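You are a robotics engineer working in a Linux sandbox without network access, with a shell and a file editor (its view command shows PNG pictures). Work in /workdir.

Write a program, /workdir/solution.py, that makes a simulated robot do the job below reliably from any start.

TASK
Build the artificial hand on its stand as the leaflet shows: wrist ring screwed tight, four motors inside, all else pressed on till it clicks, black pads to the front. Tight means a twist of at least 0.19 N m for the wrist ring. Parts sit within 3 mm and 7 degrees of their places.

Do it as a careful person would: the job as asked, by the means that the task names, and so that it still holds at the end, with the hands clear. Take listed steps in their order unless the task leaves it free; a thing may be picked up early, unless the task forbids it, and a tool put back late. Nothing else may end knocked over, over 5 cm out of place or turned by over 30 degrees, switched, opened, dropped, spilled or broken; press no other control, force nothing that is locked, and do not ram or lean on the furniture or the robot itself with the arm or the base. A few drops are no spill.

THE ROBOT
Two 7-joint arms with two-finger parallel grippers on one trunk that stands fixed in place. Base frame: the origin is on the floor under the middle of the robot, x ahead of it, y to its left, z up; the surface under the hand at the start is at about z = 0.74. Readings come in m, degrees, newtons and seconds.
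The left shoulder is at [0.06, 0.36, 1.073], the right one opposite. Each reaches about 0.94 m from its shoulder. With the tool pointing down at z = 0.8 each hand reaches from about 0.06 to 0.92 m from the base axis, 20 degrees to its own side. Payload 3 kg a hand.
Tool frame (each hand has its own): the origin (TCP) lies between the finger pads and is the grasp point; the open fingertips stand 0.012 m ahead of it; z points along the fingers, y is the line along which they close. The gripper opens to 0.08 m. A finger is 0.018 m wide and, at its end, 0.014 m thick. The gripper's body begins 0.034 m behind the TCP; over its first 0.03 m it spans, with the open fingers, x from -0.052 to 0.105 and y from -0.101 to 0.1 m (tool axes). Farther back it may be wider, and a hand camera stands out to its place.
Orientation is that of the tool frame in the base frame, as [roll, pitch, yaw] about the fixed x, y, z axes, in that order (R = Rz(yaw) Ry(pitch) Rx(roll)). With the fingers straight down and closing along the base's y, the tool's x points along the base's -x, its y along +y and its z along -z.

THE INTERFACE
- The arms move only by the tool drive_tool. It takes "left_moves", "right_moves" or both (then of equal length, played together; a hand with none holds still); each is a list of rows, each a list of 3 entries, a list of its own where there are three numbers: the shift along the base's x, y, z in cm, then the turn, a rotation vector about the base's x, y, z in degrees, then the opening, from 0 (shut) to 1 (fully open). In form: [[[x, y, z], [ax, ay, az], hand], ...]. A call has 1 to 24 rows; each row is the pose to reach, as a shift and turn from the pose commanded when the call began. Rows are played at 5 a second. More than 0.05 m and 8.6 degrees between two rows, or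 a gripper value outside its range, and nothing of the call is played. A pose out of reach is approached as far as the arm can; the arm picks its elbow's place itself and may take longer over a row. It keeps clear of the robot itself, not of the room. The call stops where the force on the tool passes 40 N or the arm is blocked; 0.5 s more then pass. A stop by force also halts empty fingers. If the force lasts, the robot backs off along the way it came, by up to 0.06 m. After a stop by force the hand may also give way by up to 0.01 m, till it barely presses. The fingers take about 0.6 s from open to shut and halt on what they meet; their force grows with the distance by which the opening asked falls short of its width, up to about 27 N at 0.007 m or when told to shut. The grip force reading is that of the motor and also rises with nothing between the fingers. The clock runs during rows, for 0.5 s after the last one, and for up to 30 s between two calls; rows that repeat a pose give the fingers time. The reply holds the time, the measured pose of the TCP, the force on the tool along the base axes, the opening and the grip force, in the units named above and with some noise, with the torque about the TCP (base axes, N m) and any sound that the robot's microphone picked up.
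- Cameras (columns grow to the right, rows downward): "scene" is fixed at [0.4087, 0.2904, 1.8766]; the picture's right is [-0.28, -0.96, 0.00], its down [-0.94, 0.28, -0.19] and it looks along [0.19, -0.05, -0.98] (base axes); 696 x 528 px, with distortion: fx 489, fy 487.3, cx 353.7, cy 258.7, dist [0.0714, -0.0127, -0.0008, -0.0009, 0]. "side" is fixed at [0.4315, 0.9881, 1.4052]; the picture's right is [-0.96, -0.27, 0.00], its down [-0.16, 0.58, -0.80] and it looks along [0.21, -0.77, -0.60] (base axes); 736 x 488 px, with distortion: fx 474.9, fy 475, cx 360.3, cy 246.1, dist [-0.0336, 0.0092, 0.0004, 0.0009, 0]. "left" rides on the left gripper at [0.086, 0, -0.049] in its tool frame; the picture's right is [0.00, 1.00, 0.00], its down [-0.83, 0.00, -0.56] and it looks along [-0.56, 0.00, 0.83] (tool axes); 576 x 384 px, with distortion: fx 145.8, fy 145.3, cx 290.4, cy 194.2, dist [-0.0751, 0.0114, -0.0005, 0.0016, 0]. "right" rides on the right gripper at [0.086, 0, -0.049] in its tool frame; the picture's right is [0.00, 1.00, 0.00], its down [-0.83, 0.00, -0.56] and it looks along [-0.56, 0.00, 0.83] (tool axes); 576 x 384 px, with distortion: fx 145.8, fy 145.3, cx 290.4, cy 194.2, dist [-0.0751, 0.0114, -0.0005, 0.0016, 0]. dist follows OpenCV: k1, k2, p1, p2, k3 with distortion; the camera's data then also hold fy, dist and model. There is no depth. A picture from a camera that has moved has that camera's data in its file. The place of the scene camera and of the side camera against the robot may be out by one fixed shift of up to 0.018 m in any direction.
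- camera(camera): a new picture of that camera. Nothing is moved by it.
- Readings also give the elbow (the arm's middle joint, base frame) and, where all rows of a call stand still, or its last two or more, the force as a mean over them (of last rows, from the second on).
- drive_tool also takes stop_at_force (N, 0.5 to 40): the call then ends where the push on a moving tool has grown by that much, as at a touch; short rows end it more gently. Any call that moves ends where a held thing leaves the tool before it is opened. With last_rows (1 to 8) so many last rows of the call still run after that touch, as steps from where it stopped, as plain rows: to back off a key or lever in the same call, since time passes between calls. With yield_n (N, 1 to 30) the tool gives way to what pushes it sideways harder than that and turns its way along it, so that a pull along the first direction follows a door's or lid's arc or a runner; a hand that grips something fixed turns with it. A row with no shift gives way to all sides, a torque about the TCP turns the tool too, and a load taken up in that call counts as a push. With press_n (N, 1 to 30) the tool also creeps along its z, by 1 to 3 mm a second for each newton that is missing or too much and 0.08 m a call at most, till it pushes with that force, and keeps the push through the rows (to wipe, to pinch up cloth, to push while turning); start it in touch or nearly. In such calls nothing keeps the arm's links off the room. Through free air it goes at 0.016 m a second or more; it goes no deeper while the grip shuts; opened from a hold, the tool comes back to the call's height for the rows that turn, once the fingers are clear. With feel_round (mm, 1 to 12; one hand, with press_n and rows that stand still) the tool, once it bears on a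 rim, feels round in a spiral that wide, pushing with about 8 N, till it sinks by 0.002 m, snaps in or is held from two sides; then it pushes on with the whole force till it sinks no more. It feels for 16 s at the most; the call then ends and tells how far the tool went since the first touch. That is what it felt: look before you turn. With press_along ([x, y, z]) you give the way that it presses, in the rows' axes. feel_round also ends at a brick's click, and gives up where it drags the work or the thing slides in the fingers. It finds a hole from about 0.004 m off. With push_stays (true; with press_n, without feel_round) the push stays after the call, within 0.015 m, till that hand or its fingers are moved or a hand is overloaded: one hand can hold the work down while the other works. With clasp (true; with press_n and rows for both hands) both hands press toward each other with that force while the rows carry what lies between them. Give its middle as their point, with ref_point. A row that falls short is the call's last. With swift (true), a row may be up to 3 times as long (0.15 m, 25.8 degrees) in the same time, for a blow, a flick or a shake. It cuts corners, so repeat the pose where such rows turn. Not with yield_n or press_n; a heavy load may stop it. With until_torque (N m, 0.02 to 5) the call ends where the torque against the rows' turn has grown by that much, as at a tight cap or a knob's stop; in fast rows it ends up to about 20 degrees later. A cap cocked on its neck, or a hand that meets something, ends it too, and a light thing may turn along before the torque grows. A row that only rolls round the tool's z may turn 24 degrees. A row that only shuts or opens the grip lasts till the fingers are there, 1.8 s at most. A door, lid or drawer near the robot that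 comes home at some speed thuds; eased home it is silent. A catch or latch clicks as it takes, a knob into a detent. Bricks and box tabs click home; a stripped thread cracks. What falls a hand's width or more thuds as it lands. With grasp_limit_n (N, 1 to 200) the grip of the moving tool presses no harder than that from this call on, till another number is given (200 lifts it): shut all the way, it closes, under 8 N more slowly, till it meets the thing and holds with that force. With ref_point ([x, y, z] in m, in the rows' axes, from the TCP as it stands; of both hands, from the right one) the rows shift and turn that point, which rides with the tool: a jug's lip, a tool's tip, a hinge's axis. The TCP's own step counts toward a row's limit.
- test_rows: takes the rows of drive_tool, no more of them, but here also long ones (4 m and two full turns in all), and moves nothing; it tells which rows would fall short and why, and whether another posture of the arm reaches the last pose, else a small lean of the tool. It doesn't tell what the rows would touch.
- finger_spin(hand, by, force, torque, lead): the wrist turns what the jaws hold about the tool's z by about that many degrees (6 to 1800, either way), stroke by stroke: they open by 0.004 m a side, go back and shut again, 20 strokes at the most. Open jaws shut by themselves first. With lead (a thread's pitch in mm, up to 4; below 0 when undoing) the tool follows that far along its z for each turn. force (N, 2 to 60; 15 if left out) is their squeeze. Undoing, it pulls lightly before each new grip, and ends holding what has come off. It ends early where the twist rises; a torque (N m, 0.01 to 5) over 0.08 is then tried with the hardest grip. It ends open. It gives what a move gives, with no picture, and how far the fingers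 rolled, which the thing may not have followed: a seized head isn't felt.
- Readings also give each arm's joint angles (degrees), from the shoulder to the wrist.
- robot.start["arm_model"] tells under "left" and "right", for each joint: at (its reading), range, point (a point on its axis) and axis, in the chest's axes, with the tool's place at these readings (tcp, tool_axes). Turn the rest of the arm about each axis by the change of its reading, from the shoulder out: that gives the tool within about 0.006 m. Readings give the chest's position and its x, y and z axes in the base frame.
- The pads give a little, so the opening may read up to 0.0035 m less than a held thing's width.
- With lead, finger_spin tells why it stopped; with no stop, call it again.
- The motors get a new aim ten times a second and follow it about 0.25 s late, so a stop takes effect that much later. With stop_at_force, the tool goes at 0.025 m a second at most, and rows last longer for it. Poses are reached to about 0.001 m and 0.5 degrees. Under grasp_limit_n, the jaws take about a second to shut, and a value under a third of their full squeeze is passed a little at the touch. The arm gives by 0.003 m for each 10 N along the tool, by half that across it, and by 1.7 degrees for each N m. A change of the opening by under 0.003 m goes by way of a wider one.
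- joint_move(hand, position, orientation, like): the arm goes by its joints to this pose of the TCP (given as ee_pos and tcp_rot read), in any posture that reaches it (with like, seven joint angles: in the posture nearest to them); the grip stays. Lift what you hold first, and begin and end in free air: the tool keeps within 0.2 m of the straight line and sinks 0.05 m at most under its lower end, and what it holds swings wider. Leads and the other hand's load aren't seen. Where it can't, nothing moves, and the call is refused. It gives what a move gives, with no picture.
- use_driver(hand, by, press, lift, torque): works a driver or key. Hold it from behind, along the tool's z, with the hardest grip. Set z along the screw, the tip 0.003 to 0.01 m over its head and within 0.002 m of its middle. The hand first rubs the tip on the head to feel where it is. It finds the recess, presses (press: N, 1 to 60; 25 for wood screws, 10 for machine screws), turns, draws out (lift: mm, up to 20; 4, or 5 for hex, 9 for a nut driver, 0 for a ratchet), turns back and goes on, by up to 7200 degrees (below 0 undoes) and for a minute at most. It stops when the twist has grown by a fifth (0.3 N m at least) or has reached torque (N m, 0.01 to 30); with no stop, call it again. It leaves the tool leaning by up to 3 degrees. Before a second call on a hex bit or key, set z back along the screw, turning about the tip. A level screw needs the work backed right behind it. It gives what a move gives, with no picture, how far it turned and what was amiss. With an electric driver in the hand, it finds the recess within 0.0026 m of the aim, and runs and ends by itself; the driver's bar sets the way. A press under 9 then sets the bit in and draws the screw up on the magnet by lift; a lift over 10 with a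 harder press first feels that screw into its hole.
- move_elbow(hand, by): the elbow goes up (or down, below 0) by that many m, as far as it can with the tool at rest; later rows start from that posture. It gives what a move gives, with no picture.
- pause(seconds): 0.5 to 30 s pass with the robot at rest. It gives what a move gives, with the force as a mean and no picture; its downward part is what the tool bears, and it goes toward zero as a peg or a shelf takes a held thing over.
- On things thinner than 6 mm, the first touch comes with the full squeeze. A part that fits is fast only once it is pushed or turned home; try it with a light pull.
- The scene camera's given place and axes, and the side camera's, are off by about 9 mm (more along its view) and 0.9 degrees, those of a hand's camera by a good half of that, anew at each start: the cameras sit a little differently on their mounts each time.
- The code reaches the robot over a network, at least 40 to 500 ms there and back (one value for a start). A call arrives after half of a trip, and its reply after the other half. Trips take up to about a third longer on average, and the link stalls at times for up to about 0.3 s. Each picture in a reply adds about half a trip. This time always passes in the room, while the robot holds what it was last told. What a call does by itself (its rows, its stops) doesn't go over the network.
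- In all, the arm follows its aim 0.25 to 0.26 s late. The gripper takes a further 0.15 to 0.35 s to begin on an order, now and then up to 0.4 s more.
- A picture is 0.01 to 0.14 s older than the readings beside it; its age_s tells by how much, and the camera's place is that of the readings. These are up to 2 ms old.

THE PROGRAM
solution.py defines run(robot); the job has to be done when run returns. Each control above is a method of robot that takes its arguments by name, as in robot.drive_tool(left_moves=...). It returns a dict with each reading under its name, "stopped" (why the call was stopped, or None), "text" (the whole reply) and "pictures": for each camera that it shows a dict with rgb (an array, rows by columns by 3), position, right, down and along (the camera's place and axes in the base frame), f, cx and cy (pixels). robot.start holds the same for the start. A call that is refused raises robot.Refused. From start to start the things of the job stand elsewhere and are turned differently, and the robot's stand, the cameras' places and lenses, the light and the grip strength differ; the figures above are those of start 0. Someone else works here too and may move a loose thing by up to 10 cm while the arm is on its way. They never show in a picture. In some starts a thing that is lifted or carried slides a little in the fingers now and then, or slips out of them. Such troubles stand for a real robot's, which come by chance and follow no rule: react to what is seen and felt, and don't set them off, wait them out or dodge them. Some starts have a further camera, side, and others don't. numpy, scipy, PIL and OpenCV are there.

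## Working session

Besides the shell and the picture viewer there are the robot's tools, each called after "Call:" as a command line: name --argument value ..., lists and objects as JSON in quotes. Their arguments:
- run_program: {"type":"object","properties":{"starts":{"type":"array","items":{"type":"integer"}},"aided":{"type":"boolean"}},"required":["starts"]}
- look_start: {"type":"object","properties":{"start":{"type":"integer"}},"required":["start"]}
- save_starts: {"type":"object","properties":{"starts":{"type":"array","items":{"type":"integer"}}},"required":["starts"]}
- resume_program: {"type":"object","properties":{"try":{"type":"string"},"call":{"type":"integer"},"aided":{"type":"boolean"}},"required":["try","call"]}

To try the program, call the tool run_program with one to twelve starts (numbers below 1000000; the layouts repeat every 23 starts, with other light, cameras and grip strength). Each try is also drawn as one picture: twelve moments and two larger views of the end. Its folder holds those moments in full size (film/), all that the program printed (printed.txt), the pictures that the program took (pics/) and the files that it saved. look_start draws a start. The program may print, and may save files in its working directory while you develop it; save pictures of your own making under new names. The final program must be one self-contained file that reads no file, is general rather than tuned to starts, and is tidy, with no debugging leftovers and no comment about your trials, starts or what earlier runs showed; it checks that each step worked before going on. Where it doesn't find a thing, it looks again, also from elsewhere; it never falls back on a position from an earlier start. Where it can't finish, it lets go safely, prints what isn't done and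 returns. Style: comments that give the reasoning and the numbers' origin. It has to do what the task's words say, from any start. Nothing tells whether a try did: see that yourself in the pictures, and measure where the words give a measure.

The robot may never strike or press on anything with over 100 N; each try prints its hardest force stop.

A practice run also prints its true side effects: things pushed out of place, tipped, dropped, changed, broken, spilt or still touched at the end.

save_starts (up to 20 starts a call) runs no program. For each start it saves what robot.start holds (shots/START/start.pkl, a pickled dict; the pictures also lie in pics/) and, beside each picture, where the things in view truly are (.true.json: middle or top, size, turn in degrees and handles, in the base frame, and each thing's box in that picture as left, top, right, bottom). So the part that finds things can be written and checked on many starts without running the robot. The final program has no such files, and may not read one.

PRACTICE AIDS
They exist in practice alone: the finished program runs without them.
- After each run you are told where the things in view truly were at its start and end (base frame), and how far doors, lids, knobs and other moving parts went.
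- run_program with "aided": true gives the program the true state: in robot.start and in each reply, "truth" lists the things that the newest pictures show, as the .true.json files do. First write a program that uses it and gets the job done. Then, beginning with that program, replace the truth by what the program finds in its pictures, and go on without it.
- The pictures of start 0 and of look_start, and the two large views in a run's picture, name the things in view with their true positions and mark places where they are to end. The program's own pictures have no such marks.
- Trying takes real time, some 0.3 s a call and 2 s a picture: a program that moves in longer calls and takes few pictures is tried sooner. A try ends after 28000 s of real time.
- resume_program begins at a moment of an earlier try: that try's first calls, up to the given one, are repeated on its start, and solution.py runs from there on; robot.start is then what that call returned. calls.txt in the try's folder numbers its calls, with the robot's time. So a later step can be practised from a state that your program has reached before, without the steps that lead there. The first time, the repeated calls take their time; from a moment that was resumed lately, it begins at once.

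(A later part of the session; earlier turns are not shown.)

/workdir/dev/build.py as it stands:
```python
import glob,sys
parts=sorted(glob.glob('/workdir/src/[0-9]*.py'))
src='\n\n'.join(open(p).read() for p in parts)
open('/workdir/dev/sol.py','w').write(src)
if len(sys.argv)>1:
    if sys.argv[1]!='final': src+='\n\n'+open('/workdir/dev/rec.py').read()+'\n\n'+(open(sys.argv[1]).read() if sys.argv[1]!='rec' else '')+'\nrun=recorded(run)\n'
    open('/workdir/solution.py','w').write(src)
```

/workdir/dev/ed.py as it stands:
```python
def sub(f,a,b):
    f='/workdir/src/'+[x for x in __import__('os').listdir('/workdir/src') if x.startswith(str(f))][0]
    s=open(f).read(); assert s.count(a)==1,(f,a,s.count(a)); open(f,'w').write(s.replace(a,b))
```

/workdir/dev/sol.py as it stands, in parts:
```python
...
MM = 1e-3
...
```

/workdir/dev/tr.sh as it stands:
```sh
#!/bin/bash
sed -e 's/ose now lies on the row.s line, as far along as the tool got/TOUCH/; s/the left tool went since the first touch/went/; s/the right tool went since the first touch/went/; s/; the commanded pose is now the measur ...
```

```bash
cd /workdir/dev; export OMP_NUM_THREADS=1; python - <<'EOF'
from ed import sub
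sub(60,"costs[:, twin, grip] += 2 * (np.maximum(*lifts) > -5 * MM)","costs[:, twin, grip] += np.maximum(*lifts) > -5 * MM")
EOF
python build.py; (DMAX=0.075 timeout 560 python drops.py 0 0 12 "finger link" > k1.log 2>&1 &) ; DMAX=0.075 timeout 560 python drops.py 0 20 34 fingertip; cat k1.log
```

```text
FAIL 20 L19 fingertip k15 rest1 d0.054 at [0.798 0.197] rel [-37.  39.] moves 3 shoves 2 skews 0 cpu 41 {'fingertip: no way to grip it was found'}
FAIL 21 L4 fingertip k17 rest3 d0.049 at [0.808 0.104] rel [ 6. 49.] moves 0 shoves 0 skews 0 cpu 27 {'fingertip: no way to grip it was found'}
FAIL 22 L17 fingertip k15 rest0 d0.068 at [0.878 0.155] rel [ 5. 68.] moves 1 shoves 0 skews 0 cpu 23 {'fingertip: no way to grip it was found'}
FAIL 23 L0 fingertip k16 rest3 d0.050 at [0.807 0.13 ] rel [-20.  47.] moves 2 shoves 1 skews 0 cpu 34 {'fingertip: no way to grip it was found'}
ok   24 L5 fingertip k15 rest3 d0.053 at [0.713 0.136] rel [ 24. -47.] moves 3 shoves 2 skews 0 cpu 17 
ok   25 L7 fingertip k14 rest4 d0.047 at [0.77  0.206] rel [-46.  10.] moves 3 shoves 1 skews 0 cpu 9 
ok   26 L19 fingertip k15 rest1 d0.059 at [0.704 0.143] rel [ 17. -56.] moves 4 shoves 1 skews 0 cpu 13 
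FAIL 27 L0 fingertip k16 rest1 d0.045 at [0.793 0.141] rel [-31.  32.] moves 2 shoves 1 skews 0 cpu 33 {'fingertip: no way to grip it was found'}
FAIL 28 L12 fingertip k17 rest1 d0.031 at [0.763 0.129] rel [31.  3.] moves 0 shoves 0 skews 0 cpu 34 {'fingertip: no way to grip it was found'}
FAIL 29 L22 fingertip k14 rest2 d0.048 at [0.808 0.166] rel [-6. 47.] moves 2 shoves 0 skews 0 cpu 36 {'fingertip: no way to grip it was found'}
FAIL 30 L2 fingertip k14 rest3 d0.057 at [0.808 0.191] rel [-31.  48.] moves 2 shoves 2 skews 0 cpu 38 {'fingertip: no way to grip it was found'}
ok   31 L9 fingertip k17 rest2 d0.051 at [0.736 0.114] rel [ 45. -24.] moves 4 shoves 2 skews 0 cpu 14 
ok   32 L19 fingertip k14 rest4 d0.045 at [0.728 0.191] rel [-31. -32.] moves 3 shoves 0 skews 0 cpu 7 
FAIL 33 L19 fingertip k15 rest1 d0.041 at [0.795 0.137] rel [23. 35.] moves 1 shoves 0 skews 0 cpu 32 {'fingertip: no way to grip it was found'}
FAIL 0 L19 finger link k12 rest1 d0.057 at [0.809 0.13 ] rel [30. 49.] moves 1 shoves 0 skews 0 cpu 34 {'finger link: no way to grip it was found'}
ok   1 L7 finger link k12 rest5 d0.067 at [0.7   0.191] rel [-31. -60.] moves 2 shoves 0 skews 0 cpu 3 
FAIL 2 L17 finger link k11 rest0 d0.034 at [0.823 0.129] rel [31. 13.] moves 1 shoves 0 skews 0 cpu 30 {'finger link: no way to grip it was found'}
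FAIL 3 L17 finger link k10 rest1 d0.056 at [0.828 0.107] rel [53. 18.] moves 2 shoves 1 skews 0 cpu 30 {'finger link: no way to grip it was found'}
FAIL 4 L13 finger link k13 rest5 d0.072 at [0.831 0.096] rel [14. 70.] moves 0 shoves 0 skews 0 cpu 34 {'finger link: no way to grip it was found'}
ok   5 L12 finger link k13 rest4 d0.048 at [0.724 0.192] rel [-32. -36.] moves 4 shoves 2 skews 0 cpu 15 
ok   6 L6 finger link k12 rest5 d0.044 at [0.772 0.087] rel [ 23. -38.] moves 3 shoves 0 skews 0 cpu 5 
FAIL 7 L22 finger link k12 rest4 d0.040 at [0.767 0.121] rel [40.  6.] moves 1 shoves 1 skews 0 cpu 37 {'finger link: no way to grip it was found'}
ok   8 L13 finger link k11 rest5 d0.050 at [0.722 0.141] rel [-31. -38.] moves 3 shoves 0 skews 0 cpu 6 
FAIL 9 L6 finger link k13 rest4 d0.043 at [0.808 0.067] rel [43. -3.] moves 1 shoves 1 skews 0 cpu 32 {'finger link: no way to grip it was found'}
FAIL 10 L17 finger link k13 rest1 d0.037 at [0.827 0.128] rel [32. 17.] moves 0 shoves 0 skews 0 cpu 23 {'finger link: no way to grip it was found'}
FAIL 11 L2 finger link k10 rest4 d0.031 at [0.735 0.142] rel [ 19. -25.] moves 2 shoves 2 skews 0 cpu 43 {'finger link: no way to grip it was found'}
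```

```bash
cd /workdir/dev; for t in 026_start36 026_start41 026_start46 027_start26 027_start38 027_start40 028_start26 031_start66 031_start72; do echo == $t; ./tr.sh $t | awk '/MOVE|STAGE/{m=$0} /picked w/{p=$0} /ng left the tool/{print m; print "   ",p; print "   ",$0; f=2} f&&/search found \[/{print "   ",$0; f=0}' | cut -c1-170; done
```

```text
== 026_start36
 262 708.4 STAGE l finger link [0.755 0.195 0.765] z0 pick -93/20 o12 put -135/20 o12 tcp[ 0. -1. 27.] w20 c5.0 -> [0.729 0.251 0.74 ]
     268 723.2 picked w 19.1
     269 727.0 {} pos [731.2 250.8 793.3] F [0.5, -0.1, -0.2] [0.22, 0.21, 0.12] w 0.0 ng left the tool 
     277 746.3 search found [('finger link', [0.765, 0.279, 0.749], '?')] missing
== 026_start41
 218 586.8 MOVE r thumb tip [ 0.777 -0.356 0.758] z0 pick -99/5 o17 put 90/5 o17 tcp[-0. -2. 21.] w22 c2.1 -> [0.757 0.04 0.862]
     225 603.6 picked w 22.7
     226 607.1 {} pos [ 766.7 -176.7 816.2] F [-0.8, -0.3, -0.3] w 0.0 ng left the tool 
     235 627.2 search found [('thumb tip', [0.783, -0.217, 0.751], '')] missing
== 026_start46
 312 809.7 MOVE l finger link [0.559 0.586 0.765] z0 pick 47/0 o12 put 0/0 o12 tcp[ 0. 0. 27.] w18 c0.5 -> [0.76 0.078 0.895]
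     318 828.8 picked w 17.4
     319 831.4 {} pos [636.5 388.2 797. ] F [0.7, -2.4, -0.9] w 0.1 ng left the tool 
     328 854.7 search found [('finger link', [0.636, 0.457, 0.758], '?')] missing
== 027_start26
 124 344.1 MOVE l palm [0.81 0.29 0.777] z0 pick 45/5 o12 put -90/5 o12 tcp[ 1. -1. 69.] w34 c1.2 -> [0.76 0.16 0.796]
     131 354.4 picked w 33.4
     133 358.7 {} pos [776.7 204. 882.3] F [0.0, -1.2, 1.0] w 0.2 ng left the tool 
     142 376.7 search found [('palm', [0.871, 0.247, 0.767], '')] missing
== 027_start38
 98 309.3 MOVE l palm [0.689 0.235 0.777] z0 pick -75/5 o12 put -90/5 o12 tcp[ 1. -1. 69.] w34 c1.1 -> [0.76 0.11 0.796]
     105 318.0 picked w 33.2
     106 320.7 {} pos [758.5 108.9 898.4] F [0.6, -0.6, -0.6] w 0.1 ng left the tool 
== 027_start40
 139 394.0 MOVE l motor [0.791 0.508 0.759] z0 pick -40/0 o12 put -75/0 o12 tcp[-0. -0. 36.] w12 c2.6 -> [0.81 0.171 0.849]
     146 404.8 picked w 11.1
     147 409.1 {} pos [807.6 188.9 925.7] F [-0.2, -2.4, 0.3] w 0.0 ng left the tool 
     155 425.5 search found [('motor', [0.78, 0.336, 0.746], '')] missing
== 028_start26
 80 182.8 STAGE l battery [0.816 0.047 0.763] z0 pick -143/20 o12 put -150/20 o12 tcp[ 2. 0. 38.] w13 c3.2 -> [0.73 0.03 0.74]
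     88 199.9 picked w 12.7
     89 202.2 {} pos [728.5 29.8 801.7] F [-0.9, 0.1, 0.0] [-0.96, -0.12, -0.57] w 0.0 ng left the tool 
     97 213.7 search found [('battery', [0.8, 0.045, 0.763], '')] missing
 180 464.3 MOVE l motor [0.714 0.386 0.757] z0 pick -43/0 o12 put -75/0 o12 tcp[-0. -0. 36.] w12 c2.6 -> [0.76 0.149 0.849]
     187 473.7 picked w 11.0
     188 476.1 {} pos [745.2 218.3 926.8] F [0.3, -0.6, -1.1] w 0.3 ng left the tool 
     197 493.5 search found [('motor', [0.715, 0.304, 0.746], '')] missing
== 031_start66
 216 486.0 MOVE l battery [ 0.697 -0.052 0.763] z0 pick -30/5 o12 put 0/5 o12 tcp[-0. -4. 47.] w32 c1.6 -> [0.786 0.16 0.834]
     224 495.2 picked w 31.9
     225 498.8 {} pos [790.5 162.1 969.6] F [0.7, -1.1, 0.0] w 0.0 ng left the tool thud
     236 523.4 search found [('battery', [0.746, 0.064, 0.763], '')] missing
 300 643.5 MOVE l finger link [0.549 0.26 0.765] z0 pick 15/0 o12 put 0/0 o12 tcp[ 0. 0. 27.] w18 c1.0 -> [0.76 0.129 0.895]
     308 658.3 picked w 17.3
     309 661.2 {} pos [753.8 132.7 950.6] F [0.2, 0.2, 0.3] w 0.1 ng left the tool thud
     322 689.2 search found [('finger link', [0.764, 0.2, 0.761], '?')] missing
== 031_start72
 390 835.2 MOVE l finger link [0.77 0.33 0.765] z0 pick -135/5 o12 put -90/5 o8 tcp[-0. -1. 27.] w20 c2.8 -> [0.76 0.191 0.891]
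     399 852.0 picked w 19.6
     400 854.9 {} pos [764.9 250. 931.9] F [-1.3, -2.4, 1.9] w 0.1 ng left the tool 
     408 870.9 search found [('finger link', [0.816, 0.348, 0.75], '')] missing
```

```bash
cd /workdir/dev; ls; wc -l ../src/*; cat build.py; ls ../runs | tail -20
```

```text
__pycache__
bench.py
build.py
cache
cache_old
cal.pkl
cal.py
calls.py
col.pkl
cont.py
data.py
det.log
det.py
det2.log
det2.py
dropper.py
drops.py
e.py
ed.py
elbowtest.py
ex.py
fail.pkl
fails.txt
fit2.py
fitall.py
fitshape.py
geo.py
held.pkl
held.py
k1.log
k2.log
k3.log
k4.log
kA.log
kB.log
kin.py
lib.py
load.py
models.py
mon.log
rec.py
replay.py
rows.py
run.py
sheet.py
show.py
slides.py
slips.log
sol.py
survey.py
t.py
t2.py
tr.sh
turns.py
x0left.npy
x0right.npy
x3left.npy
x3right.npy
    16 ../src/00_head.py
   114 ../src/10_geometry.py
   175 ../src/20_arm.py
   183 ../src/30_shapes.py
   261 ../src/40_views.py
   153 ../src/45_kinds.py
   331 ../src/50_finding.py
   152 ../src/55_scene.py
   464 ../src/60_planning.py
   555 ../src/70_job.py
  2404 total
import glob,sys
parts=sorted(glob.glob('/workdir/src/[0-9]*.py'))
src='\n\n'.join(open(p).read() for p in parts)
open('/workdir/dev/sol.py','w').write(src)
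if len(sys.argv)>1:
    if sys.argv[1]!='final': src+='\n\n'+open('/workdir/dev/rec.py').read()+'\n\n'+(open(sys.argv[1]).read() if sys.argv[1]!='rec' else '')+'\nrun=recorded(run)\n'
    open('/workdir/solution.py','w').write(src)
027_start46
028_start26
028_start31
028_start34
028_start35
028_start37
028_start39
029_start0
030_start52
030_start54
030_start57
030_start58
030_start60
030_start61
031_start62
031_start65
031_start66
031_start67
031_start68
031_start72
```

```bash
cd /workdir/src; cat 00_head* 10_geometry* 20_arm*
```

```text
"""Builds the artificial hand on its stand, in the order of the leaflet.

Lengths are in metres and angles in degrees, but shapes are written in millimetres.
"""
import functools
import itertools

import cv2
import numpy as np
from scipy import ndimage
from scipy.optimize import least_squares
from scipy.spatial import ConvexHull
from scipy.spatial.transform import Rotation

TABLE = 0.74  # height of the table top, from the robot's description
MM = 1e-3
# ------------------------------------------------------------------------------------------
# Frames. A pose is a 4 x 4 matrix; most helpers also take stacks of them.
# ------------------------------------------------------------------------------------------

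def rotation(vector):
    """Rotation matrices of rotation vectors given in radians."""
    vector = np.array(vector, float)
    return Rotation.from_rotvec(vector.reshape(-1, 3)).as_matrix().reshape(vector.shape + (3,))


def rotation_vector(matrix):
    matrix = np.array(matrix, float)
    return Rotation.from_matrix(matrix.reshape(-1, 3, 3)).as_rotvec().reshape(matrix.shape[:-1])


def frame(turn=np.eye(3), place=(0, 0, 0)):
    turn, place = np.asarray(turn, float), np.asarray(place, float)
    pose = np.zeros(np.broadcast_shapes(turn.shape[:-2], place.shape[:-1]) + (4, 4))
    pose[..., :3, :3], pose[..., :3, 3], pose[..., 3, 3] = turn, place, 1
    return pose


def about(axis, degrees):
    """Pose that turns about the axis 'x', 'y' or 'z'."""
    return frame(rotation(np.radians(degrees)[..., None] * np.eye(3)['xyz'.index(axis)]))


def shift(x, y, z):
    return frame(place=(x, y, z))


def offset(x, y, z):
    """Pose that shifts by millimetres."""
    return shift(x * MM, y * MM, z * MM)


def nudge(step):
    """Pose of a small step: a shift and a rotation vector."""
    return frame(rotation(step[3:]), step[:3])


def inverse(pose):
    return np.linalg.inv(pose)


def carry(pose, points):
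    """Points given in a frame, seen from outside it."""
    return points @ np.swapaxes(pose[..., :3, :3], -1, -2) + pose[..., None, :3, 3]


def unit(vectors):
    return vectors / np.maximum(np.linalg.norm(vectors, axis=-1, keepdims=True), 1e-12)


def square_up(matrix):
    """The rotation nearest to a matrix of rounded axes."""
    u, _, vt = np.linalg.svd(matrix)
    return u @ vt


def wrap(degrees):
    return (degrees + 180) % 360 - 180


def angle_between(a, b):
    return np.degrees(np.linalg.norm(rotation_vector(np.swapaxes(a, -1, -2)[..., :3, :3] @ b[..., :3, :3]), axis=-1))


def distance(a, b):
    return np.linalg.norm(a[..., :3, 3] - b[..., :3, 3], axis=-1)


def raised(pose, height):
    return shift(0, 0, height) @ pose


DOWN = about('y', 180)  # fingers straight down, closing along the base's y


def tool_pose(place, heading, tilt=0):
    """Tool pointing down; its camera looks towards `heading`, and `tilt` leans the fingers that way."""
    return shift(*place) @ about('z', heading) @ about('y', -tilt) @ DOWN


def lean_of(tools):
    """Degrees from straight down."""
    return np.degrees(np.arccos(np.clip(-tools[..., 2, 2], -1, 1)))


def lean_and_heading(pose):
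    """Splits a tool's orientation into its lean from straight down (a rotation vector) and its heading."""
    z = pose[..., :3, 2]
    axis = np.stack([z[..., 1], -z[..., 0], 0 * z[..., 0]], -1)
    lean = unit(axis) * np.arccos(np.clip(-z[..., 2:], -1, 1))
    upright = rotation(-lean) @ pose[..., :3, :3]
    return lean, np.degrees(np.arctan2(-upright[..., 1, 0], -upright[..., 0, 0]))


def blend(a, b, turn=None, step=0.04, count=1, erect=False):
    """Tool poses from a (left out) to b, near enough to each other to be rows of a move.

    The heading changes by `turn`, which may be the long way round; else by the least amount.
    With `erect`, the tool points straight down half way.
    """
    (lean_a, heading_a), (lean_b, heading_b) = lean_and_heading(a), lean_and_heading(b)
    if turn is None:
        turn = wrap(heading_b - heading_a)
    angle = np.hypot(turn, 2 * max(lean_of(a), lean_of(b)) if erect else np.degrees(np.linalg.norm(lean_b - lean_a)))
    count = max(count, int(np.ceil(max(distance(a, b) / step, angle / 7.5))))  # rows may turn 8.6 degrees
    t = np.arange(1, count + 1)[:, None] / count
    leans = np.maximum(1 - 2 * t, 0) * lean_a + np.maximum(2 * t - 1, 0) * lean_b if erect else (1 - t) * lean_a + t * lean_b
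    poses = frame(rotation(leans)) @ about('z', heading_a + t[:, 0] * turn) @ DOWN
    poses[:, :3, 3] = a[:3, 3] + t * (b - a)[:3, 3]
    return poses
# ------------------------------------------------------------------------------------------
# The arms
# ------------------------------------------------------------------------------------------

WIDEST = 0.08  # opening of the gripper


class Trouble(Exception):
    """A step didn't go as meant. The job looks again and tries once more."""


class Link:
    """Passes calls to the robot, and keeps the newest readings and all that was heard."""

    def __init__(self, robot):
        self.robot = robot
        self.readings = robot.start
        self.sounds = []

    def call(self, name, **arguments):
        try:
            reply = getattr(self.robot, name)(**arguments)
        except self.robot.Refused as refusal:
            raise Trouble(f'{name} was refused: {refusal}')
        if 'left_ee_pos' in reply:
            self.readings = reply
        self.sounds += [sound for sound in ('snap', 'pop') if sound in (reply.get('heard') or '')]
        return reply


def flipped(joints):
    """Whether the forearm has rolled over, with the hand bent the other way; then the wrist's joints soon run out."""
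    return np.abs(joints[..., 4]) > np.radians(np.where(joints[..., 5] < 0, 90, 125))


class Arm:
    """One arm: its readings, its kinematics and its moves."""

    def __init__(self, link, side):
        self.link, self.side = link, side
        start = link.robot.start
        model = start['arm_model'][side]
        chest = frame(square_up(np.array(start['chest axes']).T), start['chest position'])
        self.zero = np.radians(model['at'])
        self.limits = np.radians(model['range'])
        self.points = carry(chest, np.array(model['point']))
        self.axes = unit(np.array(model['axis']) @ chest[:3, :3].T)
        self.tool = chest @ frame(square_up(np.array(model['tool_axes']).T), model['tcp'])
        self.shoulder = self.points[0]
        self.opening = WIDEST  # what the fingers were last told

    def read(self, name):
        return self.link.readings[f'{self.side}_{name}']

    @property
    def pose(self):
        return frame(Rotation.from_euler('xyz', self.read('tcp_rot'), degrees=True).as_matrix(), self.read('ee_pos'))

    @property
    def joints(self):
        return np.radians(self.read('joint angles'))

    @property
    def width(self):
        return self.read('width')

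    @property
    def push(self):
        """The force with which the hand bears down."""
        return self.link.readings.get(f'{self.side}_mean force', self.read('ft_force'))[2]

    @property
    def wound(self):
        """Whether the shoulder or the wrist has flipped, the elbow has drifted aside, or another joint is at its end."""
        return (flipped(self.joints) or (np.abs(self.joints[[0, 2]]) > np.radians([95, 38])).any()
                or np.delete(np.abs(self.limits - self.joints[:, None]), 3, 0).min() < np.radians(2))

    def chain(self, joints):
        """For each row of joint angles: the tool's pose, and a point and the axis of every joint."""
        pose, points, axes = frame(place=np.zeros((len(joints), 3))), [], []
        for i in range(7):
            points.append(carry(pose, self.points[i:i + 1])[:, 0])
            axes.append(pose[:, :3, :3] @ self.axes[i])
            turn = rotation((joints[:, i] - self.zero[i])[:, None] * self.axes[i])
            pose = pose @ frame(turn, self.points[i] - turn @ self.points[i])
        return pose @ self.tool, np.stack(points, 1), np.stack(axes, 1)

    def stretch(self, goals):
        """Distance from the shoulder to the wrist, which is 0.719 m with the elbow at its stop.

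        By the arm model the wrist lies 0.207 m behind the TCP and 0.088 m off the tool's axis.
        """
        span = goals[..., :3, 3] - 0.207 * goals[..., :3, 2] - self.shoulder
        along = (span * goals[..., :3, 2]).sum(-1)
        return np.hypot(along, np.sqrt(np.maximum((span ** 2).sum(-1) - along ** 2, 0)) - 0.088)

    def correction(self, joints, goals, free=np.ones(7)):
        """The least change of the free joints that leads towards tool poses, and how far off these are.

        A turn counts as the way that it makes on a lever of 0.3 m.
        """
        pose, points, axes = self.chain(joints)
        turn = rotation_vector(goals[:, :3, :3] @ np.swapaxes(pose[:, :3, :3], 1, 2))
        error = np.concatenate([(goals - pose)[:, :3, 3], 0.3 * turn], 1)
        rates = np.concatenate([np.cross(axes, pose[:, None, :3, 3] - points), 0.3 * axes], 2) * free[:, None]
        step = (rates @ np.linalg.solve(np.swapaxes(rates, 1, 2) @ rates + 1e-4 * np.eye(6), error[..., None]))[..., 0]
        return step / np.maximum(1, np.abs(step).max(1, keepdims=True) / 0.35), np.linalg.norm(error, axis=1)

    def track(self, poses):
        """The joint angles that the arm will take as it goes through tool poses, and how far it will miss each."""
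        joints, passed, misses = self.joints[None], [], []
        for pose in poses:
            for _ in range(8):
                step, miss = self.correction(joints, pose[None])
                joints = np.clip(joints + step, *self.limits.T)
                if miss < 2 * MM:
                    break
            passed.append(joints)
            misses.append(miss)
        return np.vstack(passed), np.hstack(misses)

    def solve(self, goals):
        """Joint angles for tool poses, with the elbow up, and which of the poses they reach."""
        def bearing(poses):
            span = poses[..., :3, 3] - 0.2 * poses[..., :3, 2] - self.shoulder
            return np.arctan2(span[..., 1], span[..., 0])

        def twist(poses):
            return np.radians(lean_and_heading(poses)[1]) - bearing(poses)

        joints = np.tile(self.zero, (len(goals), 1))
        joints[:, 0] += np.sign(self.axes[0, 2]) * (bearing(goals) - bearing(self.tool))
        joints[:, [2, 4]] = 0
        roll = self.zero[6] + np.sign(self.axes[6, 2]) * (twist(goals) - twist(self.tool))
        middle = self.limits[6].mean()
        joints[:, 6] = middle + np.radians(wrap(np.degrees(roll - middle)))
        free = np.array([1, 1, 0, 1, 1, 1, 1])  # the third joint would swing the elbow aside
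        margin = np.radians([5, 3, 5, 5, 10, 10, 12])  # the arm's own choice of posture differs a little
        for _ in range(25):
            step, miss = self.correction(joints, goals, free)
            joints = np.clip(joints + step, self.limits[:, 0] + margin, self.limits[:, 1] - margin)
        return joints, (miss < 1 * MM) & ~flipped(joints)

    def turn_to(self, goal):
        """The change of heading that leads to a pose without winding the last joint past its stop."""
        turn = wrap(lean_and_heading(goal)[1] - lean_and_heading(self.pose)[1])
        roll = np.sign(self.axes[6, 2]) * np.degrees(self.solve(goal[None])[0][0, 6] - self.joints[6])
        return turn + 360 * round((roll - turn) / 360)

    def rows(self, poses):
        """Rows counted from the measured pose, which takes out the arm's steady error of about 1 mm."""
        now = self.pose
        turns = np.degrees(rotation_vector(poses[:, :3, :3] @ now[:3, :3].T))
        return [[(100 * (pose - now)[:3, 3]).tolist(), turn.tolist(), self.opening / WIDEST]
                for pose, turn in zip(poses, turns)]

    def play(self, poses, settle=0, **options):
        """Goes through the poses and rests `settle` rows at the last. Returns the last reply."""
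        poses = np.concatenate([poses] + [poses[-1:]] * settle)
        for part in np.array_split(poses, -(-len(poses) // 22)):  # 22 rows turn less than 180 degrees
            reply = self.link.call('drive_tool', **{f'{self.side}_moves': self.rows(part)}, **options)
            if reply['stopped']:
                break
        return reply

    def go(self, goal, step=0.04, settle=0, **options):
        return self.play(blend(self.pose, goal, step=step), settle, **options)

    def stay(self, count=1, **options):
        rows = [[[0, 0, 0], [0, 0, 0], self.opening / WIDEST]] * count
        return self.link.call('drive_tool', **{f'{self.side}_moves': rows}, **options)

    def set_fingers(self, opening):
        self.opening = min(opening, WIDEST)
        return self.stay()
```

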